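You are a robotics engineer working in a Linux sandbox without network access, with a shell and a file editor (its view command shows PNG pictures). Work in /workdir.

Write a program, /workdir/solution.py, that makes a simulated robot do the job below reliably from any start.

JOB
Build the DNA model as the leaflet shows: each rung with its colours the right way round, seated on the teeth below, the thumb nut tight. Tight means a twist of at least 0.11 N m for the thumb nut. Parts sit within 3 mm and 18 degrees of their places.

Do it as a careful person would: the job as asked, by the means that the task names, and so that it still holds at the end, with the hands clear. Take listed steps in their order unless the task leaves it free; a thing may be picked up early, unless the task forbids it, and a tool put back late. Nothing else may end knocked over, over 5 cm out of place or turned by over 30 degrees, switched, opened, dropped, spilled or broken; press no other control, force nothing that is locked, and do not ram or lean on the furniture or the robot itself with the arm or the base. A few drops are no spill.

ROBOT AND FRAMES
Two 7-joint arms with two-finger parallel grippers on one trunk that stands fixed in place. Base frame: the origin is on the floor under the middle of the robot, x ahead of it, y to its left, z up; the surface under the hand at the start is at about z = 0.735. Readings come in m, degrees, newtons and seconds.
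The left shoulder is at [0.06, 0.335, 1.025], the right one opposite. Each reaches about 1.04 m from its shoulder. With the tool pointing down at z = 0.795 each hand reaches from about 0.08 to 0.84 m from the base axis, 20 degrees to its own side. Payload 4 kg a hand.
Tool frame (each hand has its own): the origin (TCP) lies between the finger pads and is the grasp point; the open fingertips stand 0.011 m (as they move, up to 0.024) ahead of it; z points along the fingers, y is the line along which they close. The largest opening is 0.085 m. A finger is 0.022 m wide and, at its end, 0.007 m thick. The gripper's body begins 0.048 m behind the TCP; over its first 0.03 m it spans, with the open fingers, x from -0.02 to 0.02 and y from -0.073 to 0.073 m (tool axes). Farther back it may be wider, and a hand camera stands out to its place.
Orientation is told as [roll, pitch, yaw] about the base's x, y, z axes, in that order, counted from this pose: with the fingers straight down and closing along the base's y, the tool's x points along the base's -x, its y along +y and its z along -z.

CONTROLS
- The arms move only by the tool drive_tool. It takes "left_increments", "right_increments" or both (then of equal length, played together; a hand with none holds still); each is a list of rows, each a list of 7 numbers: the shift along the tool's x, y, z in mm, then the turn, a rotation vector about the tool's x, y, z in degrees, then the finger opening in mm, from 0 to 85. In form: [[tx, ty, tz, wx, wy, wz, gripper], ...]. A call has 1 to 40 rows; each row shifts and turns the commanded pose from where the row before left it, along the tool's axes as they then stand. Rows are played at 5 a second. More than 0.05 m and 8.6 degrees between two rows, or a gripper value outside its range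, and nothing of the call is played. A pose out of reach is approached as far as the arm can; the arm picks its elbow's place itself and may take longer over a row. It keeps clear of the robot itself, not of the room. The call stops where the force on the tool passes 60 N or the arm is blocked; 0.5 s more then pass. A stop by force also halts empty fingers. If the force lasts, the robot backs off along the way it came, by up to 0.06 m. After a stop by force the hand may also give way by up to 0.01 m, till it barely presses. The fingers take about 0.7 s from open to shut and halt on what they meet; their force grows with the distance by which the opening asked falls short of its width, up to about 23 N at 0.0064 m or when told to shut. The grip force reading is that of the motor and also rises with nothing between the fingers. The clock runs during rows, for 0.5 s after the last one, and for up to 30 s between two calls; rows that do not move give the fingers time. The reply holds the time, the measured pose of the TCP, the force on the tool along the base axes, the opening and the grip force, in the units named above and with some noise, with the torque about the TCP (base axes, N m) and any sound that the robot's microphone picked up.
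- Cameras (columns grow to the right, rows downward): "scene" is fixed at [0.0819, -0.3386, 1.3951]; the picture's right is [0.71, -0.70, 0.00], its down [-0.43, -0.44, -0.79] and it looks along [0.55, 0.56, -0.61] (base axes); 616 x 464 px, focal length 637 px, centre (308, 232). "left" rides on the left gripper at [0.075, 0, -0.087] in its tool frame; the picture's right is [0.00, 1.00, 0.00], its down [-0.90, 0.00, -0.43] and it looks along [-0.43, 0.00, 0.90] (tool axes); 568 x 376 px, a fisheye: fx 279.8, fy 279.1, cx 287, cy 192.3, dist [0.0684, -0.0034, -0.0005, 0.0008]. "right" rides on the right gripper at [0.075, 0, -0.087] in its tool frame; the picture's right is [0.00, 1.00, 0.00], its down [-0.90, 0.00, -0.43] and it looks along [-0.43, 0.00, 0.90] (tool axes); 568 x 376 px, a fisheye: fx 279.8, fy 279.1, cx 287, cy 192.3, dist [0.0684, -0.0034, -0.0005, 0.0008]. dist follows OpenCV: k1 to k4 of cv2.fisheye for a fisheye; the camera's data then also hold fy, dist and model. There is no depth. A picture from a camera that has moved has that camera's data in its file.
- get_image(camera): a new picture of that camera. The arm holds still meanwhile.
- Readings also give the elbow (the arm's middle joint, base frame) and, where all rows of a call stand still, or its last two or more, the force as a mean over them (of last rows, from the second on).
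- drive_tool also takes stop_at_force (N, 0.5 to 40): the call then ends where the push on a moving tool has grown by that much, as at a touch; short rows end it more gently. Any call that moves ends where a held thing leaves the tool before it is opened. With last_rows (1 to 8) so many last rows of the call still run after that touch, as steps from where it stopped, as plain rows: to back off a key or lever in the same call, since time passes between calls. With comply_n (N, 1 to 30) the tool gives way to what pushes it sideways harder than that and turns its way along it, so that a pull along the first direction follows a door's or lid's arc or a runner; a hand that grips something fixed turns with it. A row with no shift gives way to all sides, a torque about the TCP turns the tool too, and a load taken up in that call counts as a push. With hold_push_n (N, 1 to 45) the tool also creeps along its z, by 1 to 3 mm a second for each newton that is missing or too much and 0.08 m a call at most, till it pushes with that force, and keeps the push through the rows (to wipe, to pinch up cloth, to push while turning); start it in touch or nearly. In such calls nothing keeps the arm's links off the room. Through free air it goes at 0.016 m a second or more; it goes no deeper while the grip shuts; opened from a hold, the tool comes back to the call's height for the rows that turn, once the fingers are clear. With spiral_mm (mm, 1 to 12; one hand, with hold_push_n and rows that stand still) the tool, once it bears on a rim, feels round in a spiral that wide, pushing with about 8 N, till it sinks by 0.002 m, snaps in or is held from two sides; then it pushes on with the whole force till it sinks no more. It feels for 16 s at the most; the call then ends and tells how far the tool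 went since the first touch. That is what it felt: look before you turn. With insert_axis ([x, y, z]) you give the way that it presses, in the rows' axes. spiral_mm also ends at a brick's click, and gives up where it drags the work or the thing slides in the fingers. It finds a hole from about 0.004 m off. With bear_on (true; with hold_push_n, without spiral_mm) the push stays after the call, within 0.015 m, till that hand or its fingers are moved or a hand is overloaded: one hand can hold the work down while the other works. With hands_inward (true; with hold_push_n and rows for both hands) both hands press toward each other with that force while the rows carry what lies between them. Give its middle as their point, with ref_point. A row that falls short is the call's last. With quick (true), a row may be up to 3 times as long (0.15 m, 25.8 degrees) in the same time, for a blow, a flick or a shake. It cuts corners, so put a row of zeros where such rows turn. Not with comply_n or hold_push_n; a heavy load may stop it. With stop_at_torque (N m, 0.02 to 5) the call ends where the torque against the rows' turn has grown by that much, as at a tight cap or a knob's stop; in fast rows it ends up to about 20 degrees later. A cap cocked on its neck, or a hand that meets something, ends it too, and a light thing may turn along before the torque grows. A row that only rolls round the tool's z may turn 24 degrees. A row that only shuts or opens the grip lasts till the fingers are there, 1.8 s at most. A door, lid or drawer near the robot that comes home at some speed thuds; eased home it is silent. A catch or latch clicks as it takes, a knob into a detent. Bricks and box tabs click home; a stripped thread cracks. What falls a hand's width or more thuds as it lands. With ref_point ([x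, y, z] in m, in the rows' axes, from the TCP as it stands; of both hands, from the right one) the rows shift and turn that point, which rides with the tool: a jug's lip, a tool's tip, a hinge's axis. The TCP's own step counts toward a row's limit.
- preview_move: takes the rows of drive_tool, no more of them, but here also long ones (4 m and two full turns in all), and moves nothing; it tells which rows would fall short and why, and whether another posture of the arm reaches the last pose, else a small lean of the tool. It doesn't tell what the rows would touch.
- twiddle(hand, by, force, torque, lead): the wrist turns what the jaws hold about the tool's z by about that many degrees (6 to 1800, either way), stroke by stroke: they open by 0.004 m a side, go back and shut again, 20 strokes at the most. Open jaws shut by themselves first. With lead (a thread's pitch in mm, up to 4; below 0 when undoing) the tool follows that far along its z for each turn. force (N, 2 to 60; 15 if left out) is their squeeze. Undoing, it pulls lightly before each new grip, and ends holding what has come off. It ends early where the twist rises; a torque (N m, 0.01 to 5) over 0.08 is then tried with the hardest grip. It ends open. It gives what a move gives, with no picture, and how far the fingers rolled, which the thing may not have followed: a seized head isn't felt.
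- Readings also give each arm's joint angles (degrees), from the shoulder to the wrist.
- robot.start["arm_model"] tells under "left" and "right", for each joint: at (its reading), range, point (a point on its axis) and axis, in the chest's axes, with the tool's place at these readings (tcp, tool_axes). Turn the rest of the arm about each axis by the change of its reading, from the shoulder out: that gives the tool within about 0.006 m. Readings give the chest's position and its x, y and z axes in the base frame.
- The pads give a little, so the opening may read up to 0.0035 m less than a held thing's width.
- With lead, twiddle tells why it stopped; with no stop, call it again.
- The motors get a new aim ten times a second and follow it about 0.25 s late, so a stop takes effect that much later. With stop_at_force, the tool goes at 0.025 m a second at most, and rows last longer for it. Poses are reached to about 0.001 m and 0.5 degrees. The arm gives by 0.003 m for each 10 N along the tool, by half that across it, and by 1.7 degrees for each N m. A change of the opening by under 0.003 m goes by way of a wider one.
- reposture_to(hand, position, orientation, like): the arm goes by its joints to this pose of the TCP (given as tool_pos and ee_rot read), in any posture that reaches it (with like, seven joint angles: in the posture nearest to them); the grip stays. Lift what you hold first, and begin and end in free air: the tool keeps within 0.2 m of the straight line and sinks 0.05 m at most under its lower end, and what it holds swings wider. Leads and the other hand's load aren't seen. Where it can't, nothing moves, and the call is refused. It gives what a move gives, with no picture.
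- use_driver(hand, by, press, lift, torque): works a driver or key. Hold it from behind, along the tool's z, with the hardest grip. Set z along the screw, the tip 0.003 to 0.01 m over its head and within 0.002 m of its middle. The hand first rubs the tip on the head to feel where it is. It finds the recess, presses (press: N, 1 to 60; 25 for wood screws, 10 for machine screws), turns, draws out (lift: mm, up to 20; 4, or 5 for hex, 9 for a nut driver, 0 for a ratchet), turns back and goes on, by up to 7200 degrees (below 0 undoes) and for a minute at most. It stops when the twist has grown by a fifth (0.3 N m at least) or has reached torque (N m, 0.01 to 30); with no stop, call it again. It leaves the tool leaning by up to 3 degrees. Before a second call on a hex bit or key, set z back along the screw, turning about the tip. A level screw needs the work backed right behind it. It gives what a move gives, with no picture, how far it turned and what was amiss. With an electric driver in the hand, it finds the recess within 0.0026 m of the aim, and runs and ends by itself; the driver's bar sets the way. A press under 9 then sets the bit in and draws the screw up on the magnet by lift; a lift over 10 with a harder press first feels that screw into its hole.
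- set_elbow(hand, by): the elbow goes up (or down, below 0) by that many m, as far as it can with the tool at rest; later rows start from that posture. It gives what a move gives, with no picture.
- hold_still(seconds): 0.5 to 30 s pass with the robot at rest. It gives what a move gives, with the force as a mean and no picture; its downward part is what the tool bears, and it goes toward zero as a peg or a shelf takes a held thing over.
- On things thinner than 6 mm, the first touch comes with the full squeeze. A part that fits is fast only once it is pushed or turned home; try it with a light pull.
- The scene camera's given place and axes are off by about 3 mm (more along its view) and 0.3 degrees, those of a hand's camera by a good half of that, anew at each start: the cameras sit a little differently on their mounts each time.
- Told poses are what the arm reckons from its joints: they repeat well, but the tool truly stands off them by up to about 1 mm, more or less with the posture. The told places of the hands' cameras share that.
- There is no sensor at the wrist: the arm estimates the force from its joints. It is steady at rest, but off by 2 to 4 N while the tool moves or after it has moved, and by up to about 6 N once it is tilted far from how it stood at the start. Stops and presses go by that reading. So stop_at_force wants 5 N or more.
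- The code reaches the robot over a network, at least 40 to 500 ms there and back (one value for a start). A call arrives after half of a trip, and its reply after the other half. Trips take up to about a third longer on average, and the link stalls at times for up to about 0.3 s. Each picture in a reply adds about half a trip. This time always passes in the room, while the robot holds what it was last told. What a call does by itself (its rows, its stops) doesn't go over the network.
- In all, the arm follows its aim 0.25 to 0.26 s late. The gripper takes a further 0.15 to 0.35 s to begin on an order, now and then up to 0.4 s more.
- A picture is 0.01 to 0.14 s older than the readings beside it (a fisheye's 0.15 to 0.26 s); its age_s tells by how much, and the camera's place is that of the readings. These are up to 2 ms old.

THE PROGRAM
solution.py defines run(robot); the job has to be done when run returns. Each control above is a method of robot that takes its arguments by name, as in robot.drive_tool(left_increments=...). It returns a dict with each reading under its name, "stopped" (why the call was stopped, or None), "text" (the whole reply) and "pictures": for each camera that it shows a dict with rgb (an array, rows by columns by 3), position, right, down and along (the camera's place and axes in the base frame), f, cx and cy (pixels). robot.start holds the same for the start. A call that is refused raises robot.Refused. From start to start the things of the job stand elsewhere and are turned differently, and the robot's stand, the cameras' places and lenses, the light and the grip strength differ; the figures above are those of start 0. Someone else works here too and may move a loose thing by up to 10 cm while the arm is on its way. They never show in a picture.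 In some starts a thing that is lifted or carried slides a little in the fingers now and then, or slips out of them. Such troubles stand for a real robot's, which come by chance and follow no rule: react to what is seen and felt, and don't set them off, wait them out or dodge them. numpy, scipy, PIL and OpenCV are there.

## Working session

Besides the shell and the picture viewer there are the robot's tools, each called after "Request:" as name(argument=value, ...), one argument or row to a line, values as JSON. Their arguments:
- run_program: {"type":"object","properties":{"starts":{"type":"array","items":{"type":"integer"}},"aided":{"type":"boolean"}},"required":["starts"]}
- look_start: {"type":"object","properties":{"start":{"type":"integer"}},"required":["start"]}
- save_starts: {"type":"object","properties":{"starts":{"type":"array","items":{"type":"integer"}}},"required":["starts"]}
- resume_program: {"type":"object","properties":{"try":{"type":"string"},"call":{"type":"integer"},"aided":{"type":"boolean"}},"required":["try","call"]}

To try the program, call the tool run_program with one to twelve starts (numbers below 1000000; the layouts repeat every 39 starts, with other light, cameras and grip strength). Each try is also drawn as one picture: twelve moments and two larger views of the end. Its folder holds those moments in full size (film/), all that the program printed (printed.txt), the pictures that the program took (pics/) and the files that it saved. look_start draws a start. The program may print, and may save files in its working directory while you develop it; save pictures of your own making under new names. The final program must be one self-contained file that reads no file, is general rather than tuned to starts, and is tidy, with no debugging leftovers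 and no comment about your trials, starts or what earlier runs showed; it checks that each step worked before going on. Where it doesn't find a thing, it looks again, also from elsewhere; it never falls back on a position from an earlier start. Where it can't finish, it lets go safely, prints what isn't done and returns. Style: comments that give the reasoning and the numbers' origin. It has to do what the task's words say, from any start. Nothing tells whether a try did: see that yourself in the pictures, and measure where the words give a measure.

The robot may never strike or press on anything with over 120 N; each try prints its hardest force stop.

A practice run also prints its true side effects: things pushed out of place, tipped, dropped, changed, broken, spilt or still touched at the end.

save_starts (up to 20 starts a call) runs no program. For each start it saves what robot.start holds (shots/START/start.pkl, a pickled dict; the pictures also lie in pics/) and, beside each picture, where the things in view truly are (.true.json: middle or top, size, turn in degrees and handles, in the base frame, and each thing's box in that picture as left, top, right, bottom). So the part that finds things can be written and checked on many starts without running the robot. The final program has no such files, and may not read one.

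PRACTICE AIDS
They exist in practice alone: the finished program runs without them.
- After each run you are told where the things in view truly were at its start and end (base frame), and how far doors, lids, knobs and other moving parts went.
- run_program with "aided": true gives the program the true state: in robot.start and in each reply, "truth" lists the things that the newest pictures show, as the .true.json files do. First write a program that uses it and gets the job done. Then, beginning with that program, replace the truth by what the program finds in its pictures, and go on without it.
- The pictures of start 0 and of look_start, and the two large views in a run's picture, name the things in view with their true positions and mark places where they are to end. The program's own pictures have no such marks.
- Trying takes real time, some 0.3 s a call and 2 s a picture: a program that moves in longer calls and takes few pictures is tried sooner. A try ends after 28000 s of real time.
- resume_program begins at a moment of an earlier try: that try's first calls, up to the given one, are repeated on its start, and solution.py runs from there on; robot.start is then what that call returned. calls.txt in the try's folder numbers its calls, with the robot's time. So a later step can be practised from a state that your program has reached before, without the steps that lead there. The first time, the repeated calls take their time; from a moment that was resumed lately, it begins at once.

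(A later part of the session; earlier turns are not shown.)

```bash
cd /workdir && ls && wc -l src/*.py && cat src/g_job.py
```

```text
chk.py
col.py
dev.py
ds.py
e1.py
e2.py
ed.py
hb.py
kin.py
leaf.py
leaf2.py
lib0.py
loc.py
mk.py
mkres.py
pics
probe.py
probe2.py
probe4.py
runs
shots
sol_v1.py
solution.py
solution_022.py
src
src_016
src_017
src_018
src_020
src_022
src_pre_tidy
st1.py
start0
t1.py
t10.py
t11.py
t12.py
t13.py
t14.py
t15.py
t16.py
t2.py
t3.py
t4.py
t5.py
t6.py
t7.py
t8.py
t9.py
truth.py
v
vis.py
   168 src/a_geom.py
   131 src/b_models.py
   138 src/c_view.py
    81 src/collect1.py
   317 src/d_scene.py
    22 src/dbg.py
   276 src/e_hand.py
   290 src/f_plan.py
   615 src/g_job.py
    18 src/v0.py
    35 src/xfault.py
    34 src/xflip.py
    35 src/xnut.py
    23 src/xprev.py
     5 src/xres.py
    14 src/xtight.py
  2202 total


# ---------------------------------------------------------------- the job

# The bore takes the rod from 1.3 mm off. The aim is least sure along the bar, so that is tried first.
POKES = 0.0017 * np.array([(0, 0, 0), (1, 0, 0), (-1, 0, 0), (0, 0.9, 0), (0, -0.9, 0), (2, 0, 0), (-2, 0, 0)])

# Stations (x, distance from the table's middle line, lean) from which every spot is seen at least
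# twice, and the heights at which rungs are sought: on table and boards, then also on the clothes.
SURVEYS = ((((0.4, 0.1, 0), (0.34, 0.36, 0), (0.58, 0.27, 10)), (0.753,)),
           (((0.3, 0.15, 0), (0.52, 0.05, 15), (0.56, 0.45, 20)), (0.753, 0.778)))

# The twist that counts as tight, and the usual drift of the wrist's torque reading, in N m.
TIGHT, TORQUE_DRIFT = 0.11, 0.07
# The lead of the M8 stud, and a stroke that keeps joint 7 well within its range.
LEAD, STROKE = 0.00125, 140


def screwed(angle):
    """The step of a tool that turns the nut clockwise by that much and follows it down the thread."""
    return Pose(LEAD * angle / 360 * UP, turn(UP, angle))


class Job:
    """Works in rounds. Each begins with a fresh look at the table, so nothing rests on where things once were."""

    def __init__(self, robot):
        self.hands = [Hand(robot, "left"), Hand(robot, "right")]
        self.hub_model = HubModel()
        self.built = 0
        self.scene = None
        self.threaded = self.tight = False
        self.stand_shift = np.zeros(3)
        self.tried = []
        self.load = None
        self.on_rod = False

    # ------------------------------------------------------------ looking

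    def survey(self):
        """Each hand looks over its half of the table. If parts are missing, it looks from more places."""
        for hand in self.hands:
            if not hand.calibrated:
                hand.calibrate()
        views = []
        for stations, heights in SURVEYS:
            for hand in self.hands:
                self.other(hand).park()
                for i, (x, y, lean) in enumerate(stations):
                    pose = pointing_down([x, 0.12 + y * hand.side, 1.03], 180, lean)
                    (hand.go if i else hand.travel)(pose, rest=2)
                    views.append(hand.look())
            scene = Scene(views, self.built, heights)
            log("survey", COUNT[0], scene.stand and eul(scene.stand), scene.stand and "".join(t.name[0] for t in scene.things))  #dbg
            if scene.stand is not None and len(scene.things) + self.on_rod > NUT_STEP - self.built:
                break
        if scene.stand is None:
            raise Setback("the stand is not to be seen")
        self.scene = scene
        # A part that slips bounces, so it is carried well away from the table's edges and the stand.
        for hand in self.hands:
            hand.home = np.array([scene.front + 0.2, scene.stand.p[1] + 0.25 * hand.side, 1.03])

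    def other(self, hand):
        return self.hands[1 - self.hands.index(hand)]

    def examine(self, way):
        """Looks closely at the thing that the way leads to, and returns it as it really lies."""
        thing, views = way.thing, way.hand.look_twice(way.path[1])
        for view in views:
            view.hide(placed(model_parts(self.built)[0 if thing.name == "nut" else 2:], self.scene.stand))
        thing, found = self.measure(views, thing)
        if found < 0.5:
            # It has been moved, or the survey misjudged it: search the two pictures for it.
            x, y, _ = way.thing.pose.p
            plan = Plan(views, (x - 0.17, x + 0.17), (y - 0.17, y + 0.17))
            near = find_nut(plan) if thing.name == "nut" else find_rungs(plan, (0.753, 0.778))
            known = [other.pose.p for other in self.scene.things if other is not way.thing] + [self.scene.stand.p]
            for other in near:
                if other.name == thing.name and min(np.linalg.norm((other.pose.p - p)[:2]) for p in known) > 0.015:
                    thing, found = self.measure(views, other)
                    break
        log("examine", COUNT[0], thing.name, eul(thing.pose), thing.roll, round(found, 2), ((thing.pose.p - way.thing.pose.p) * 1000).round(1), true_near(thing.pose.p))  #dbg
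        if found < 0.5:
            raise Setback("a part is no longer where it was")
        return self.scene.resting(thing)

    def measure(self, views, thing):
        if thing.name == "nut":
            return fit_nut(views, thing.pose.p)
        thing = thing._replace(pose=fit(views, thing.parts, thing.pose, (0.004, 0.004, 0.004, 0, 6, 4))[0])
        thing = thing._replace(roll=self.hub_model.roll(views, thing))
        pose, found = fit(views, thing.parts, thing.pose, (0.002, 0.002, 0.002, 0, 3, 2), reaches=(4, 3, 2, 2))
        return thing._replace(pose=pose), found

    def in_hand(self, views):
        """The load as it sits in the tool's frame."""
        thing, grip = self.load.thing, self.load.grip
        # The pads centre and square a rung across its bar; the nut's axes may lie any way round.
        freedom = (0.0015, 0.0015, 0.001, 4, 4, 0) if thing.name == "nut" else (0.002, 0.0005, 0.001, 0.5, 4, 4)
        pose, found = fit([view.riding() for view in views], thing.parts, grip.inverse(), freedom)
        log("in hand", COUNT[0], eul(grip @ pose), round(found, 2), true_near((views[-1].tool @ pose).p))  #dbg
        return pose, found

    # ------------------------------------------------------------ taking and setting down

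    def choose(self, things, takers, seen_from=None, bonus=0.0):
        """The best way to one of these things: with the grip for fitting if it can be had, else to move it."""
        def ways(thing, hand, grips):
            obstacles = self.scene.obstacles(but=thing)
            for grip, drawback in grips:
                way = way_to(hand, thing, grip, obstacles)
                if way.merit > 0:
                    tool = way.path[-1]
                    repeats = sum(np.linalg.norm(tool.p - old.p) < 0.005 and np.abs(tool.R - old.R).max() < 0.1
                                  for old in self.tried)
                    at_hand = seen_from is not None and hand is seen_from.hand and alike(way.path[1], seen_from.path[1])
                    yield way._replace(merit=way.merit + bonus * at_hand - 0.3 * repeats - drawback)

        options = [(way.merit, way, True) for thing in things if thing.upright
                   for hand, grip in takers for way in ways(thing, hand, [(grip, 0)])]
        # Moving a thing first costs a round, so it counts 0.5 less; weak grips are for when no other is left.
        for grips, enough in ((moving_grips, 0.15), (tight_grips, -0.7)):
            if not any(merit > enough for merit, _, _ in options):
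                options += [(way.merit - 0.5, way, False) for thing in things
                            for hand in self.hands for way in ways(thing, hand, grips(thing))]
        if not options:
            raise OutOfReach("no hand can get at the next part")
        return max(options, key=lambda option: option[0])[1:]

    def take(self, things, takers):
        """Picks up one of the things; tells whether the grip is the one for fitting it."""
        way, direct = self.choose(things, takers)
        # Each close look may call for another grip; the longer that goes on, the more one at hand is favoured.
        for bonus in (0.05, 0.3, 0.8):
            log("way", way.hand.name, "direct" if direct else "FERRY", round(way.merit, 2), eul(way.thing.pose), eul(way.grip))  #dbg
            hand = way.hand
            self.tried.append(way.path[-1])
            self.approach(hand, way.path, opening_for(way.thing))
            thing = self.examine(way)
            self.tried.pop()
            self.scene.things = [thing if other is way.thing else other for other in self.scene.things]
            seen_from = way
            way, direct = self.choose([thing], takers, seen_from, bonus)
            if way.hand is hand and alike(way.path[1], seen_from.path[1]):
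                break
        else:
            raise Setback("the part looks different from every side")
        self.tried.append(way.path[-1])
        log("grip", direct, eul(way.grip))  #dbg
        self.close_on(hand, way.path)
        self.load = way
        self.scene.things = [other for other in self.scene.things if other is not thing]
        return direct

    def approach(self, hand, path, opening):
        """Parks the other hand, and takes this one along the path as far as the pose to look from."""
        self.other(hand).park()
        hand.opening = opening
        hand.travel(*path[:2], then=path[2:])

    def close_on(self, hand, path):
        entry, hover, above, tool = path
        hand.way_out = [above, hover, entry]
        hand.go(hover, above, pace=0.02)
        hand.go(tool.shifted(0.006 * UP), pace=0.005, stop_at_force=14)
        hand.go(tool, pace=0.003)
        hand.grasp()

    def lift(self):
        hand = self.load.hand
        above, hover, _ = hand.way_out
        hand.go(above, pace=0.006)
        hand.go(hover)
        hand.check_grip()

    def carry(self, *path, then=()):
        """Takes the load by way of home to a path; low, so that it cannot fall far, if nothing tall is in the way."""
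        hand = self.load.hand
        via = hand.route(*path, *then)
        if via:
            low = [hand.pose.at_height(max(hand.pose.p[2], LOW_Z))] + [pose.at_height(LOW_Z) for pose in via]
            # To a place on the table it stays low to the end; else it rises at home.
            rest = (via[-1], *path)
            if path[-1].p[2] < LOW_Z:
                low, rest = low + [path[0].at_height(LOW_Z)], path[1:]
            if clear_low(self.scene, [hand.pose] + low, self.load.grip) and hand.can([*low, *rest, *then]):
                log("carry low")  #dbg
                hand.way_out = []
                hand.go(*low, *rest)
                hand.way_out = list(path[::-1])
                return
        log("carry high")  #dbg
        hand.travel(*path, then=then)

    def hand_over(self, takers):
        """Passes a part that is on its side or back to the other hand, which can then set it down upright."""
        giver, taker = self.load.hand, self.other(self.load.hand)
        left, right = self.hands
        self.carry(giver.home_pose())
        for grip, paths in meetings(self.scene, self.load, taker)[:12]:
            if all(hand.route(*path) for hand, path in paths.items()):
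                break
        else:
            raise Setback("the hands cannot meet")
        upright = self.load.thing._replace(roll=0)
        way = way_to_free_table(self.scene, taker, upright, grip, takers)
        log("meet", eul(grip), [(h.name, eul(p[1])) for h, p in paths.items()])  #dbg
        if way.path is None:
            raise Setback("the table has no room for the part")
        taker.opening = opening_for(upright)
        # They meet near the right hand's home, so that hand comes first and, whatever happens, leaves last.
        try:
            for hand in (right, left):
                hand.travel(paths[hand][0], then=paths[hand][1:])
            giver.go(paths[giver][1], pace=0.02)
            giver.check_grip()
            taker.go(paths[taker][1], pace=0.005, stop_at_force=14)
            log("met", [h.read("joint angles") for h in self.hands], taker.reply["left_force"], taker.reply["right_force"]); taker.look()  #dbg
            taker.grasp()
            self.load = way
            giver.set_fingers(opening_for(upright))
            for hand in (giver, taker):
                hand.go(paths[hand][0], pace=0.02)
        finally:
            left.travel(left.home_pose())
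        giver.park()

    def set_down(self, takers):
        """Sets the load on free table or, where there is none, back where it came from."""
        _, hand, thing, grip, path = self.load
        entry, hover, above, tool = way_to_free_table(self.scene, hand, thing, grip, takers).path or path
        log("set down", eul(tool @ grip.inverse()), eul(tool))  #dbg
        self.carry(entry, hover, above, then=[tool])
        hand.go(tool.shifted(0.008 * UP), pace=0.006)
        hand.move(tool, pace=0.002, stop_at_force=14)
        log("down", eul(tool.inverse() @ hand.pose), hand.read("force"))  #dbg
        self.load = None
        hand.set_fingers(opening_for(thing))
        hand.go(hand.pose @ Pose(-0.025 * UP), pace=0.006)

    # ------------------------------------------------------------ at the rod

    def sight(self):
        """Over the rod: where the load has to go, and how it sits in the hand."""
        _, hand, thing, grip, _ = self.load
        _, over = over_rod(hand, goal_for(self.scene.stand, self.built) @ grip)
        views = hand.look_twice(over, apart=0.08)
        held, found = self.in_hand(views)
        slid = grip @ held
        hand.check_grip()
        if found < 0.4 or np.linalg.norm(slid.p) > 0.004 or slid.tilt > 8:
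            raise Setback("the part has slid in the fingers")
        for view in views:
            view.hide(placed(thing.parts, view.tool @ held))
        return goal_for(self.find_rod(views), self.built), held

    def find_rod(self, views):
        """The stand's pose, with its place taken from the top of the rod, where it matters."""
        parts = model_parts(self.built)
        stand, found = fit(views, parts, self.scene.stand, (0.004, 0.004, 0.001, 0.3, 0.3, 3))
        top = [part for part in parts if part.corners[:, 2].max() > ROD_H - 0.04]
        rod, _ = fit(views, top, stand, (0.001, 0.001, 0.001, 0, 0, 0), reaches=(3, 2, 2))
        log("rod", COUNT[0], eul(stand), round(found, 2), (rod.apply(ROD_H * UP) * 1000).round(1), round(_, 2))  #dbg
        if found < 0.4:
            raise Setback("the stand is no longer where it was")
        turned = abs(wrap(stand.heading - self.scene.stand.heading)) > 6
        self.scene.stand = level(rod.apply(ROD_H * UP) - ROD_H * UP, (stand if turned else self.scene.stand).heading)
        return self.scene.stand

    def come_down_to(self, hand, tool):
        """The arm sticks by up to 0.7 mm when it reverses, so the aim is trimmed in steps that all go down."""
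        for height in (0.007, 0.003, 0):
            hand.go(tool.shifted(height * UP), pace=0.01)
< truncated lines 346-391 >
..., above, _ = path_at_rod(hand, seated)
        hand.way_out = [above, hover, entry]
        hand.go(above, hover, pace=0.015)

    def check_seat(self, takers, hand=None):
        """Looks at the newest rung. If it rides on the teeth or is turned, takes it again and reseats it."""
        for _ in range(6):
            goal = Thing(name_for(self.built), goal_for(self.scene.stand, self.built))
            rung = self.top_rung(hand.look_twice(hand.pose), goal) if hand else None
            if rung is None:
                rung = self.search_rod(*takers[0], goal)
            off = goal_for(self.scene.stand, self.built).inverse() @ rung.pose
            log("check", COUNT[0], eul(off), true_near(rung.pose.p))  #dbg
            # A rung that rides on the teeth stands 3.6 mm high.
            if off.p[2] < 0.0014 and abs(off.heading) < 9:
                self.built += 1
                self.on_rod = False
                return
            hand = self.reseat(rung, goal)
        raise Setback("the rung does not seat")

    def search_rod(self, hand, grip, goal):
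        """Looks for a rung on the rod, from the top down: it may hang where the stud ends."""
        for height in (ROD_TOP - STUD_H + HUB_UNDER, goal.pose.p[2]):
            place = goal._replace(pose=goal.pose.at_height(height))
            self.approach(hand, path_at_rod(hand, place.pose @ grip)[:2], 0.04)
            rung = self.top_rung(hand.look_twice(hand.pose), place)
            if rung:
                return rung
        self.on_rod = False
        raise Setback("the rung is not on the rod")

    def top_rung(self, views, goal):
        """The rung over the finished ones, at whatever heading it has; None if there is none."""
        below = placed(model_parts(self.built), self.scene.stand, colour=None)
        parts = [part._replace(layer=self.built) for part in goal.parts]
        fits = []
        for angle in (0, *range(15, 360, 15)):
            fits.append(fit(views, parts, goal.pose @ level((0, 0, 0), angle), (0.002, 0.002, 0.003, 0.5, 1, 8), below))
            if fits[0][1] > 0.7:
                break
        pose, found = max(fits, key=lambda pair: pair[1])
        log("top", round(found, 2), len(fits))  #dbg
        if found < 0.5 or pose.p[2] < goal.pose.p[2] - PITCH / 2:
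            return None
        for view in views:
            view.hide(placed(parts, pose))
        self.find_rod(views)
        return goal._replace(pose=pose)

    def reseat(self, rung, goal):
        """Lifts the newest rung off the teeth, turns it towards its heading as far as a hand can, and lowers it."""
        # A longer swing could take the wrist through its lock.
        swing = np.clip(wrap(goal.pose.heading - rung.pose.heading), -65, 65)
        for share in (1, 0.5, 0.25):
            end = level(goal.pose.p, rung.pose.heading + share * swing)
            sweep = [rung.pose] + between(rung.pose, end, 1, 15)
            ease, hand, grip = max(((hand.ease([pose @ grip for pose in sweep]), hand, grip)
                                    for hand in self.hands for grip in RUNG_GRIPS), key=lambda option: option[0])
            if ease > 0:
                break
        path = path_at_rod(hand, rung.pose @ grip)
        self.approach(hand, path, 0.04)
        self.close_on(hand, path)
        height = max(goal.pose.p[2] + 0.009, rung.pose.p[2] + 0.003)
        hand.go(*[pose.at_height(height) @ grip for pose in sweep], pace=0.005)
        self.lower(hand, end @ grip)
        return hand

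    def move_stand(self, shift):
        """Carries the stand by the top of its rod, 5 mm above the table."""
        log("move stand", eul(self.scene.stand), shift)  #dbg
        # The pads reach 18 mm down the rod, but stay 2 mm above the teeth of the newest rung.
        depth = min(0.018, ROD_H - SEAT_H - self.built * PITCH - 0.006)
        before, options = self.scene.stand, []
        for hand, side in product(self.hands, range(0, 360, 15)):
            path = path_at_rod(hand, level(before.apply(ROD_H * UP)) @ grip_at(0, side, LEAN, depth))
            options.append((hand.ease(path + [path[-1].shifted(shift)]), hand, path))
        _, hand, path = max(options, key=lambda option: option[0])
        self.approach(hand, path, 0.047)
        stand = self.find_rod(hand.look_twice(path[1]))
        self.close_on(hand, path_at_rod(hand, path[-1].shifted(stand.p - before.p)))
        start = hand.pose
        hand.move(start.shifted(0.005 * UP), pace=0.004)
        hand.move(start.shifted(shift + 0.005 * UP), pace=0.004, stop_at_force=12)
        self.stand_shift += (hand.pose.p - start.p) * (1, 1, 0)
        hand.way_out = [hand.pose.shifted(0.055 * UP)]
        hand.go(hand.pose.at_height(start.p[2]), pace=0.002, rest=2)
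        hand.set_fingers(0.047)

    # ------------------------------------------------------------ the nut

    def set_nut(self):
        """Sets the held nut on the stud, which it slips over by 4.5 mm before the thread takes."""
        _, hand, nut, grip, _ = self.load
        self.load = self.load._replace(grip=best_side(hand, goal_for(self.scene.stand, NUT_STEP), grip))
        self.find_hole()
        self.load = None
        hand.set_fingers(opening_for(nut))
        hand.go(hand.pose.shifted(0.03 * UP), pace=0.01)

    def turn_nut_over(self, hand, grip, pose):
        """Lifts the loose nut off the stud and has the other hand set it on the table the other way up."""
        path = path_at_rod(hand, pose @ grip)
        self.close_on(hand, path)
        self.load = Way(0, hand, Thing("nut", pose, 180), NUT_GRIPS[0], path)
        self.lift()
        self.on_rod = False
        takers = self.takers()
        self.hand_over(takers)
        self.set_down(takers)

    def hold_base(self, hand):
        """Presses on the base with shut fingers; the light stand would else turn with the nut."""
        entry, out, over, tool = way_to_base(self.scene, hand)
        hand.opening = 0
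        hand.travel(entry, out, then=[tool])
        hand.way_out = [over, out, entry]
        hand.go(over, pace=0.01, stop_at_force=12)
        hand.go(tool.shifted(-0.002 * UP), pace=0.002)
        # A twist of 0.3 N m on the nut takes about 6 N of friction out here; a push of 20 N gives that.
        hand.move(hand.pose, rest=6, hold_push_n=20, bear_on=True, insert_axis=(-UP @ tool.R).tolist())
        log("hold base", eul(tool), ((hand.pose.p - tool.p) * 1000).round(1), hand.read("force"))  #dbg
        if hand.pose.p[2] < tool.p[2] - 0.003:
            raise Setback("the holding hand missed the stand's base")

    def nut_on_rod(self, hand, grip):
        """Looks at the nut on the stud; returns its pose, and how far it still is from the teeth."""
        goal = goal_for(self.scene.stand, NUT_STEP)
        views = hand.look_twice(path_at_rod(hand, goal @ grip)[1])
        pose, found = fit(views, NUT_PARTS, goal.shifted(0.004 * UP), (0.002, 0.002, 0.005, 1, 1, 0))
        if found < 0.5:
            # Once in the thread it cannot have come off; then it is the stand that has moved.
            self.on_rod = self.threaded
            raise Setback("the nut is not to be seen on the rod")
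        for view in views:
            view.hide(placed(NUT_PARTS, pose))
        gap = pose.p[2] - goal_for(self.find_rod(views), NUT_STEP).p[2]
        log("nut", COUNT[0], eul(pose), round(found, 2), "gap", round(gap * 1000, 1), [(t["name"][:5], t["centre"], t["yaw"]) for t in TRUTH[0] or [] if t["centre"][2] > 0.92 or "stand" in t["name"]])  #dbg
        return level(pose.p), gap

    def turn_nut(self, hand, tool):
        """Gives the nut up to six strokes, as long as it gives way; tells whether it did so at all."""
        _, hover, above, _ = path_at_rod(hand, tool)
        hand.go(hover, above)
        self.come_down_to(hand, tool)
        start = tool @ Pose(R=turn(UP, -STROKE / 2))
        for stroke in range(6):
            hand.go(start)
            hand.grasp()
            # On the seated nut the pads slip, at 0.2 to 0.7 N m. A long slip would walk the
            # nut out of them, so the stroke ends once the twist is safely over the mark.
            hand.move(start @ screwed(STROKE), stop_at_torque=TIGHT + TORQUE_DRIFT)
            turned = wrap(start.heading - hand.pose.heading)
            firm = turned < 8 and "torque" in (hand.reply["stopped"] or "")
            if firm:
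                # A stop takes the wrist back a little, and the nut with it; so the last touch is a plain turn.
                hand.go(hand.pose @ screwed(10))
            log("stroke", round(turned), firm, eul(hand.pose), hand.width, hand.read("force"), hand.read("wrist_torque")[2], hand.read("joint angles")[6], hand.reply[self.other(hand).name + "_force"])  #dbg
            hand.set_fingers(0.047)
            if firm:
                return stroke > 0
            start = start.shifted(-LEAD * turned / 360 * UP)
        return True

    def tighten(self):
        """Runs the nut down while the other hand holds the base, until it is seen down and felt tight."""
        self.survey()
        _, hand, grip = turner(self.hands, self.scene.stand)
        helper, path = self.other(hand), path_at_rod(hand, goal_for(self.scene.stand, NUT_STEP) @ grip)
        if not self.threaded:
            # Both its faces look alike, but the thread takes from one only: upside down, the
            # nut drops to the teeth. The right way up it stands 7 mm above them.
            self.approach(hand, path, 0.047)
            nut, gap = self.nut_on_rod(hand, grip)
            if gap < 0.003:
                return self.turn_nut_over(hand, grip, nut)
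            self.threaded = True
        hand.park()
        self.hold_base(helper)
        hand.opening = 0.047
        hand.travel(*path[:2])
        nut, gap = self.nut_on_rod(hand, grip)
        # The nut has six turns to go: sixteen full strokes. The drift of the torque reading cuts some of
        # them short, but hardly ever at the very start. A nut that is down and twice does not give is tight.
        stops = 0
        for _ in range(14):
            stops = 0 if self.turn_nut(hand, nut @ grip) else stops + 1
            hand.go((nut @ grip).at_height(hand.pose.p[2]), (nut @ grip).shifted(0.03 * UP), pace=0.01)
            nut, gap = self.nut_on_rod(hand, grip)
            if stops >= 2 and gap < 0.002:
                self.tight = True
                return self.withdraw()
        raise Setback("the nut does not run down tight")

    # ------------------------------------------------------------ rounds

    def takers(self):
        """The hands and grips that can fit the next part with ease, or else the one that comes nearest."""
        options = sorted(fitters(self.hands, self.scene.stand, self.built), key=lambda option: -option[0])
        return [(hand, grip) for ease, hand, grip in options if ease >= min(0.15, options[0][0])]

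    def advance(self):
        """One round: fits the next part, or does one thing that has to come before or after that."""
        if self.tight:
            self.survey()
            return self.move_stand(-self.stand_shift + 0.03 * unit(self.stand_shift))
        if self.on_rod:
            return self.tighten() if self.built == NUT_STEP else self.check_seat(self.takers())
        self.survey()
        if stand_ease(self.hands, self.scene.stand, self.built) < 0.08:
            shift = better_place(self.scene, self.hands)
            if shift.any():
                return self.move_stand(shift)
        takers = self.takers()
        things = [thing for thing in self.scene.things if thing.name == name_for(self.built)]
        if not things:
            raise Setback("the next part is not to be seen")
        try:
            direct = self.take(things, takers)
        except OutOfReach:
            # It may have fallen too near the stand, or behind it. Lying on the base, it would only ride along.
            shift = place_away_from(self.scene, self.hands, things[0])
            on_base = np.linalg.norm((things[0].pose.p - self.scene.stand.p)[:2]) < BASE_R - HUB_R
            if on_base or not shift.any() or np.linalg.norm(self.stand_shift + shift) > 0.13:
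                raise
            return self.move_stand(shift)
        self.lift()
        if not direct:
            if self.built < NUT_STEP and abs(self.load.thing.roll) > MOST_ROLL:
                self.hand_over(takers)
            self.set_down(takers)
        elif self.built == NUT_STEP:
            self.set_nut()
        else:
            hand = self.load.hand
            self.lower(hand, self.find_hole())
            self.check_seat(takers, hand)

    def make_safe(self):
        """Sets down what is held, and takes both hands away empty. On the rod, a part is safe as it is."""
        carrier = None
        if self.load and self.load.hand.holding:
            carrier = None if self.on_rod else self.load.hand
        elif self.load and np.linalg.norm((self.load.hand.pose.p - self.scene.stand.p)[:2]) < 0.06:
            # Lost over the stand, it may have fallen onto the rod; the next round looks there.
            self.on_rod = True
        for hand in self.hands:
            if hand.holding and hand is not carrier:
                hand.set_fingers(0.047)
        if carrier:
            with suppress(Setback):
                self.other(carrier).park()
                self.set_down(self.takers())
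            if carrier.holding:
                carrier.set_fingers(0.047)
        self.load = None
        self.withdraw()

    def withdraw(self):
        """The higher hand goes first: it would else be in the way of one that holds the base."""
        for hand in sorted(self.hands, key=lambda hand: -hand.pose.p[2]):
            with suppress(Setback):
                hand.park()

    @property
    def done(self):
        """The stand has to end within 5 cm of where it was."""
        return self.tight and np.linalg.norm(self.stand_shift) < 0.046

    def build(self):
        """Gives each step twelve rounds; returns what stood in the way if it had to give up."""
        rounds, trouble = 0, "the part could not be brought into a good grip"
        while not self.done and rounds < 12:
            built = self.built
            log("=== step", built, "round", rounds, "cpu", round(time.process_time()))  #dbg
            try:
                self.advance()
            except Setback as setback:
                trouble = str(setback)
                log("SETBACK", trouble)  #dbg
                self.make_safe()
            rounds += 1
            if self.built > built:
                rounds, self.tried = 0, []
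        return trouble


def run(robot):
    job = Job(robot)
    trouble = job.build()
    job.withdraw()
    if not job.tight:
        print(f"Not done: {job.built} of {NUT_STEP} rungs are on and the nut is not tight, because {trouble}.")
    elif not job.done:
        print(f"The model is built, but the stand is not back in its place, because {trouble}.")
```

```bash
cd /workdir && sed -n 255,330p src/g_job.py; ls runs | tail -5; ls runs/029* | head -30
```

```text
            view.hide(placed(thing.parts, view.tool @ held))
        return goal_for(self.find_rod(views), self.built), held

    def find_rod(self, views):
        """The stand's pose, with its place taken from the top of the rod, where it matters."""
        parts = model_parts(self.built)
        stand, found = fit(views, parts, self.scene.stand, (0.004, 0.004, 0.001, 0.3, 0.3, 3))
        top = [part for part in parts if part.corners[:, 2].max() > ROD_H - 0.04]
        rod, _ = fit(views, top, stand, (0.001, 0.001, 0.001, 0, 0, 0), reaches=(3, 2, 2))
        log("rod", COUNT[0], eul(stand), round(found, 2), (rod.apply(ROD_H * UP) * 1000).round(1), round(_, 2))  #dbg
        if found < 0.4:
            raise Setback("the stand is no longer where it was")
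        turned = abs(wrap(stand.heading - self.scene.stand.heading)) > 6
        self.scene.stand = level(rod.apply(ROD_H * UP) - ROD_H * UP, (stand if turned else self.scene.stand).heading)
        return self.scene.stand

    def come_down_to(self, hand, tool):
        """The arm sticks by up to 0.7 mm when it reverses, so the aim is trimmed in steps that all go down."""
        for height in (0.007, 0.003, 0):
            hand.go(tool.shifted(height * UP), pace=0.01)

    def find_hole(self):
        """Brings the load's bore over the rod's end and 4 to 6 mm down it; returns the tool's pose at the seat."""
        _, hand, thing, grip, _ = self.load
        seated = goal_for(self.scene.stand, self.built) @ grip
        entry, top = over_rod(hand, seated)[0], seated.at_height(SAFE_Z - 0.022)
        self.carry(entry, then=[top, seated])
        hand.way_out = [top, entry]
        under, depth = (NUT_H / 2, 0.007) if thing.name == "nut" else (HUB_UNDER, 0.008)
        for _ in range(2):
            goal, held = self.sight()
            for poke in POKES:
                seated = goal.shifted(level((0, 0, 0), hand.pose.heading).apply(poke)) @ held.inverse()
                rise = self.scene.stand.p[2] + ROD_H + under + 0.002 - goal.p[2]
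                self.come_down_to(hand, seated.shifted(rise * UP))
                start = hand.pose
                # Landing on the rod's end instead, the arm gives 3 mm for each 10 N and presses with under 20 N.
                self.on_rod = True
                hand.move(start.shifted(-depth * UP), pace=0.002, rest=1)
                log("poke", poke * 1000, ((hand.pose.p - start.p) * 1000).round(1), hand.read("force"))  #dbg
                hand.check_grip()
                if start.p[2] - hand.pose.p[2] > depth - 0.0025:
                    return seated
                hand.go(hand.pose.shifted(0.014 * UP), pace=0.01)
                self.on_rod = False
        raise Setback("the part does not go on the rod")

    def lower(self, hand, seated):
        """Slides the held rung down the rod, trimming the line as it goes, and lets go on the seat."""
        catches = 0
        while hand.pose.p[2] > seated.p[2] + 0.01:
            # The hub can catch where the rod's metal stud ends. It is then lifted and led down a little to one side.
            aside = turn(UP, 135 * catches) @ X * 0.0008 * bool(catches)
            pose = seated.shifted(aside).at_height(max(seated.p[2] + 0.007, hand.pose.p[2] - 0.06))
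            if not hand.move(pose, pace=0.005, stop_at_force=12) or hand.pose.p[2] > pose.p[2] + 0.003:
                catches += 1
                log("catch", eul(hand.pose), hand.read("force"))  #dbg
                hand.check_grip()
                if catches > 8:
                    raise Setback("the rung does not slide down the rod")
                hand.move(hand.pose.shifted(0.004 * UP))
        hand.go(seated.shifted(-0.0005 * UP), pace=0.002, rest=1)
        log("seated", ((hand.pose.p - seated.p) * 1000).round(1), hand.read("force"))  #dbg
        self.load = None
        hand.set_fingers(0.04)
        entry, hover, above, _ = path_at_rod(hand, seated)
        hand.way_out = [above, hover, entry]
        hand.go(above, hover, pace=0.015)

    def check_seat(self, takers, hand=None):
        """Looks at the newest rung. If it rides on the teeth or is turned, takes it again and reseats it."""
        for _ in range(6):
            goal = Thing(name_for(self.built), goal_for(self.scene.stand, self.built))
            rung = self.top_rung(hand.look_twice(hand.pose), goal) if hand else None
            if rung is None:
                rung = self.search_rod(*takers[0], goal)
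029_start333
029_start335
029_start337
029_start345
029_start350
runs/029_start318:
calls.txt
film
film.png
log.txt
pics
printed.txt
solution.py
views.pkl

runs/029_start320:
calls.txt
film
film.png
log.txt
pics
printed.txt
solution.py
views.pkl

runs/029_start322:
calls.txt
film
film.png
log.txt
pics
printed.txt
solution.py
views.pkl
```

```bash
cd /workdir && cat src/f_plan.py
```

```text
# ---------------------------------------------------------------- choosing a grip

# A grip is the tool's pose in a thing's frame. A way leads to it: from the safe
# height, through a pose to look from and one just above the grip, to the grip.
Way = namedtuple("Way", "merit hand thing grip path")
NUT_STEP = len(SEQUENCE)
ROD_TOP = TABLE + ROD_H
# Leaning by 32 degrees, the hand's body just misses the rod at the lowest seat; 36 leaves 7 mm.
LEAN = 36
# A thing that is rolled by up to this much is righted by turning the hand as it sets it down.
MOST_ROLL = 45
# What a hand carries reaches this far from the thing's middle.
LOAD_R = 0.055


def grip_at(place, side, lean, depth):
    """Closes across the x axis at that place, leaning to that side, the pads' lowest corner that deep."""
    R = pointing_down((0, 0, 0), 0, lean).R
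    corner = np.array([0.011 - 0.005 * lean / LEAN, 0, -depth]) if lean >= 0 else np.array([-0.009, 0, -depth])
    return level(place * X, side) @ Pose(corner - R @ [0.011 if lean >= 0 else -0.011, 0, 0.024], R)


# On a hub the pads stop 2.5 mm above its base. They are turned by 8 degrees so
# that they miss the teeth's corners, which would else twist the rung that far.
RUNG_GRIPS = [grip_at(0, side - 8, LEAN, 0.007) for side in (0, 180)]
# The nut has twelve flats. On it the pads stop 3.5 mm above its base.
NUT_GRIPS = [grip_at(0, 0, lean, 0.0037) for lean in (0, 18, 36)]


def all_round(grip):
    """A grip on the nut, and the same grip on each of its other flats."""
    return [level((0, 0, 0), side) @ grip for side in range(0, 360, 30)]


def opening_for(thing):
    """9 mm to spare on either side."""
    return 0.047 if thing.name == "nut" else 0.04


def ball_grip(place, lean):
    """The ball's middle lies 6 mm inside the pads' end and, with a lean, 6 mm inside their lower edge."""
    R = pointing_down((0, 0, 0), 0, lean).R
    return Pose(place * X - R @ (0.005 * np.sign(lean), 0, 0.018), R)


def moving_grips(thing):
    """Yields grips that are good enough to move a thing, each with its drawback."""
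    if thing.name == "nut":
        # Standing on its rim, it is taken from the side from which a swing of the hand lays it flat.
        for side, grip in product([270] if thing.roll else range(0, 360, 45), NUT_GRIPS):
            yield level((0, 0, 0), side) @ grip, 0
        return
    # The hub is the surest hold on a rung that is not rolled. A ball fits the pads at any
    # roll. The bar is hardly longer than a pad is wide, so it allows of little lean.
    square = abs(thing.roll) <= 10
    for side, (lean, roll) in product((0, 180), ((0, 0), (18, 0), (36, 0), (-15, 0), (0, 10), (0, -10))):
        frame, drawback = Pose(R=turn(UP, side) @ turn(X, roll)), abs(lean) / 600 + abs(roll) / 100
        yield frame @ grip_at(0, 0, lean, 0.006), drawback + (0 if square else 0.15)
        for end in (1, -1):
            yield frame @ ball_grip(end * BALL_AT, lean), drawback + (0.12 if square else 0)
            if lean < 30:
                yield frame @ grip_at(end * 0.023, 0, lean, 0.006), drawback + (0.05 if square else 0.2)


def tight_grips(thing):
    """Yields weaker grips for a thing beside a peg, a board's edge or the stand: shallow ones, and skew ones."""
    for lean in (0, 18, 36, 50):
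        # The pads' lowest corner takes the top 4.5 mm of a hub or the nut, right at its middle.
        corner, drawback = 0.005 * lean / LEAN - 0.009 if lean else 0, 0.3 + lean / 500
        if thing.name == "nut":
            for side in (255, 270, 285) if thing.roll else range(0, 360, 15):
                yield level((0, 0, 0), side) @ grip_at(corner, 0, lean, -0.002), drawback
            continue
        # A pad that is skew by up to 20 degrees meets the hub or a ball about as soon as the bar.
        for side in (-20, 0, 20, 160, 180, 200):
            yield level((0, 0, 0), side) @ grip_at(corner, 0, lean, -0.001), drawback
            for end in (1, -1):
                yield level(end * BALL_AT * X, side) @ ball_grip(0, lean).shifted(0.002 * UP), drawback


def name_for(step):
    if step == NUT_STEP:
        return "nut"
    return SEQUENCE[step] if SEQUENCE[step] in ("red", "yellow") else PARTNER[SEQUENCE[step]]


def goal_for(stand, step):
    """Where the part of that step belongs."""
    if step == NUT_STEP:
        return level(stand.apply((SEAT_H + step * PITCH + 0.004 + NUT_H / 2) * UP))
    return stand @ seat(step) @ level((0, 0, 0), 0 if SEQUENCE[step] == name_for(step) else 180)


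def over_rod(hand, tool):
    """For a tool pose on the stand: where the hand comes in, and where it looks from."""
    return hand.drawn_in(tool.at_height(SAFE_Z)), hand.drawn_in(tool.at_height(SAFE_Z - 0.02))


def seat_ease(hand, tool):
    """The ease of coming over the rod, looking from both sides and going down to this tool pose."""
    entry, over = over_rod(hand, tool)
    return hand.ease([entry, over @ Pose(0.04 * Y), over @ Pose(-0.04 * Y), tool.at_height(SAFE_Z - 0.022), tool])


def fitters(hands, stand, step):
    """Each hand and grip for fitting the part of that step, with the ease it would have on the stand."""
    goal = goal_for(stand, step)
    if step < NUT_STEP:
        return [(seat_ease(hand, goal @ grip), hand, grip) for hand in hands for grip in RUNG_GRIPS]
    # The nut may go on at any heading, so the side from which it was taken does not matter on the rod.
    eases = [(seat_ease(hand, goal @ best_side(hand, goal, grip)), hand, grip) for hand in hands for grip in NUT_GRIPS]
    return [(ease, hand, side) for ease, hand, grip in eases for side in all_round(grip)]


def best_side(hand, goal, grip):
    """That grip on the nut from the side that suits the arm on the rod and keeps joint 7 off its ends."""
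    return max(all_round(grip), key=lambda side: min(seat_ease(hand, goal @ side), 0.4)
               - abs(hand.posture(goal @ side)[1]) / 1000)


def turner(hands, stand):
    """The ease, the hand and the grip for turning the nut: upright, and with joint 7 free to turn both ways."""
    goal, options = goal_for(stand, NUT_STEP), []
    for hand in hands:
        grip = min(all_round(NUT_GRIPS[0]), key=lambda side: abs(hand.posture(goal @ side)[1]))
        options.append((seat_ease(hand, goal @ grip), hand, grip))
    return max(options, key=lambda option: option[0])


def way_to(hand, thing, grip, obstacles, enough=0.8):
    """The best way to a grip. Its merit is the least of the arm's ease and the spare gap round the hand in 12 mm."""
    tool, opening = thing.pose @ grip, opening_for(thing)
    above = tool.shifted(0.025 * UP)
    hover = above.shifted(-0.04 * tool.R[:, 2])
    near = [tool, above, hover @ Pose(0.035 * Y), hover, hover @ Pose(-0.035 * Y)]
    merit = min(enough, hand.ease(near)) if lowest_point(tool, opening) > TABLE + 0.0005 else -1
    if merit > 0:
        merit = min(merit, (clearance(near, opening, obstacles) - 0.001) / 0.012)
    best = Way(-np.inf, hand, thing, grip, None)
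    # Far out, the arm can only come up by drawing in towards its shoulder.
    for back in (0, 0.08, 0.16) if merit > 0 else ():
        entry = hover.at_height(SAFE_Z).shifted(back * unit((hand.shoulder - hover.p) * (1, 1, 0)))
        rising = between(hover, entry, 0.03, 8)
        load = min(np.linalg.norm(obstacles - (pose @ grip.inverse()).p, axis=1).min() for pose in rising[1:])
        slope = min(hand.ease([entry]) + 0.1, clearance(rising, opening, obstacles) / 0.015 - 0.3,
                    (load - LOAD_R) / 0.015 if back else 1)
        if min(merit, slope) > best.merit:
            best = Way(min(merit, slope), hand, thing, grip, [entry, hover, above, tool])
        if slope >= merit:
            break
    return best


def alike(a, b):
    """Whether the hand can step from one pose to the other without a new trip and a new look."""
    return np.linalg.norm(a.p - b.p) < 0.035 and np.abs(a.R - b.R).max() < 0.35


def righted(goal, thing):
    """The frame of a held thing as it is set down at the goal. Off its rim, the nut falls flat from 45 degrees."""
    roll = thing.roll if abs(thing.roll) <= MOST_ROLL else MOST_ROLL * (thing.name == "nut" and thing.roll == 90)
    return goal @ Pose(R=turn(X, -roll))


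def way_to_free_table(scene, hand, thing, grip, takers):
    """The way to set a held thing down on bare table, where a hand can take it with the grip for fitting."""
    height = TABLE + (NUT_H / 2 if thing.name == "nut" else HUB_UNDER)
    takers = takers[::4] if thing.name == "nut" else takers
    places = []
    for inward, y in product(np.arange(0.11, 0.4, 0.04), np.arange(-0.2, 0.52, 0.05)):
        point = np.array([scene.front + inward, y, height])
        room = scene.room[scene.plan.cell(point)]
        for heading in range(0, 360, 30) if room > 0.075 else ():
            goal = level(point, heading)
            ease = min(hand.ease([righted(goal, thing) @ grip]),
                       max(other.ease([goal @ hold]) for other, hold in takers))
            # Away from the table's edge, a part that slips as it is lifted stays on the table.
            places.append((min(ease, 0.8) + room + 3 * min(inward, 0.19), goal))
    obstacles = scene.obstacles(but=thing)
    best = Way(0, hand, thing, grip, None)
    for _, goal in sorted(places, key=lambda place: -place[0])[:60]:
        held = thing._replace(pose=righted(goal, thing))
        lowest = min(held.points[:, 2].min(), lowest_point(held.pose @ grip, opening_for(thing)) - 0.001)
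        way = way_to(hand, held._replace(pose=held.pose.shifted((TABLE - lowest) * UP)), grip, obstacles)
        if way.merit > best.merit:
            retake = max(way_to(other, thing._replace(pose=goal), hold, obstacles).merit for other, hold in takers)
            best = max(best, way._replace(merit=min(way.merit, max(retake, 0.01))), key=lambda option: option.merit)
        if best.merit > 0.6:
            break
    return best


def meetings(scene, load, taker):
    """How the other hand can take a rolled part from its upper side; best first.

    Each entry holds the taker's grip and, for both hands, a pose 80 mm back and the pose at the part.
    """
    hold, opening = Pose(R=turn(X, -load.thing.roll)) @ load.grip, opening_for(load.thing)
    giver = hold.apply(surface([Part(hull.points, None) for hull in hand_hulls(opening)], 0.005))
    grips = [(grip, drawback) for grip, drawback in moving_grips(load.thing._replace(roll=0))
             if clearance([grip], opening, giver) > 0.008]
    # In front of the trunk and beside the stand, so high that a hand on its side clears the rod by 25 mm.
    place = scene.front + 0.2, scene.stand.p[1] - 0.17, 1.05
    options = []
    for heading, roll in product(range(0, 360, 20), range(-90, 91, 15)):
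        part = level(place, heading) @ Pose(R=turn(X, roll))
        for grip, drawback in grips:
            tools = {load.hand: part @ hold, taker: part @ grip}
            paths = {hand: [tool @ Pose(-0.08 * UP), tool] for hand, tool in tools.items()}
            # Each hand points in from its own side, and neither points upward.
            facing = -sum(hand.side * path[1].R[1, 2] for hand, path in paths.items())
            if facing > 0.6 and all(path[1].R[2, 2] < 0.2 for path in paths.values()):
                ease = min(0.6, facing - 0.5, *(hand.ease(path) for hand, path in paths.items()))
                options.append((ease - drawback, grip, paths))
    return [option[1:] for option in sorted(options, key=lambda option: -option[0])]


def stand_ease(hands, stand, built):
    """The ease of the hardest step that is still to do."""
    rungs = [max(ease for ease, _, _ in fitters(hands, stand, step)) for step in range(built, NUT_STEP)]
    return min(rungs + [turner(hands, stand)[0]])


def free_shifts(scene, but=None):
    """Yields the shifts by which the stand can be moved without touching anything."""
    obstacles = scene.obstacles(but, stand=False)[:, :2]
    yield np.zeros(3)
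    for way in disc(1, 0, sides=12):
        for far in (0.022, 0.044, 0.066, 0.088):
            if np.linalg.norm(obstacles - (scene.stand.p + far * way)[:2], axis=1).min() < BASE_R + 0.006:
                break
            yield far * way


def better_place(scene, hands):
    """The shortest free shift of the stand that lets the arms do all the steps with ease."""
    def worth(shift):
        return min(stand_ease(hands, scene.stand.shifted(shift), scene.built), 0.15) - np.linalg.norm(shift)
    return max(free_shifts(scene), key=worth)


def place_away_from(scene, hands, thing):
    """The shortest free shift that puts the stand 0.16 m from a thing, which leaves a hand room between them."""
    def worth(shift):
        stand = scene.stand.shifted(shift)
        return (min(np.linalg.norm(stand.p - thing.pose.p), 0.16) - 0.1 * np.linalg.norm(shift)
                + min(stand_ease(hands, stand, scene.built), 0.08))
    return max(free_shifts(scene, but=thing), key=worth)


def clear_low(scene, path, grip):
    """Whether a loaded hand passes the tall things, the stand and the leaflet, by 30 mm on this path."""
    obstacles = scene.obstacles()
    tall, poses = obstacles[obstacles[:, 2] > TABLE + 0.05], along(path, 0.03, 15)
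    load = min(np.linalg.norm(tall - (pose @ grip.inverse()).p, axis=1).min() for pose in poses)
    return min(clearance(poses, 0.04, tall), load - LOAD_R) >= 0.03


def path_at_rod(hand, tool):
    """The path to a tool pose on the stand, where nothing else is near."""
    above = tool.shifted(0.025 * UP)
    hover = above.shifted(-0.04 * tool.R[:, 2])
    # Drawing in is only safe once the fingers are over the rod's end.
    if hover.p[2] > ROD_TOP + 0.03:
        hover = hand.drawn_in(hover)
    return [hand.drawn_in(hover.at_height(max(SAFE_Z, hover.p[2]))), hover, above, tool]


def way_to_base(scene, hand):
    """The path to the top of the base, from the hand's own side and between the ends of the lowest rungs."""
    obstacles = scene.obstacles()
    off_base = np.linalg.norm((obstacles - scene.stand.p)[:, :2], axis=1) > BASE_R + 0.001
    obstacles = obstacles[off_base | (obstacles[:, 2] > scene.stand.p[2] + BASE_H + 0.001)]
    options = []
    for side, lean, inside in product(range(40, 171, 10), (36, 45, 54), (0.009, 0.015, 0.021)):
        frame = level(scene.stand.p + BASE_H * UP, side * hand.side)
        # The pads' corner lands that far inside the rim. The further in, the less the push can tilt the stand.
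        tool = frame @ grip_at(BASE_R - inside - 0.011 + 0.005 * lean / LEAN, 0, lean, 0)
        out = tool.shifted(frame.R @ (0.05, 0, 0.04))
        entry = out.at_height(SAFE_Z).shifted(0.04 * unit((hand.shoulder - out.p) * (1, 1, 0)))
        path = [entry, out, tool.shifted(0.007 * UP), tool]
        merit = min(0.85, hand.ease(path), clearance(along(path, 0.03, 8), 0.0, obstacles) / 0.012)
        options.append((merit - abs(side - 110) / 400 + (inside - 0.009) / 0.05, path))
    merit, path = max(options, key=lambda option: option[0])
    log("base merit", merit, "r", np.linalg.norm((path[-1].apply(np.array([0.011, 0, 0.024])) - scene.stand.p)[:2]), "gap", clearance(along(path, 0.03, 8), 0.0, obstacles))  #dbg
    if merit < -0.15:
        raise Setback("the other hand cannot get at the stand's base")
    return path
```

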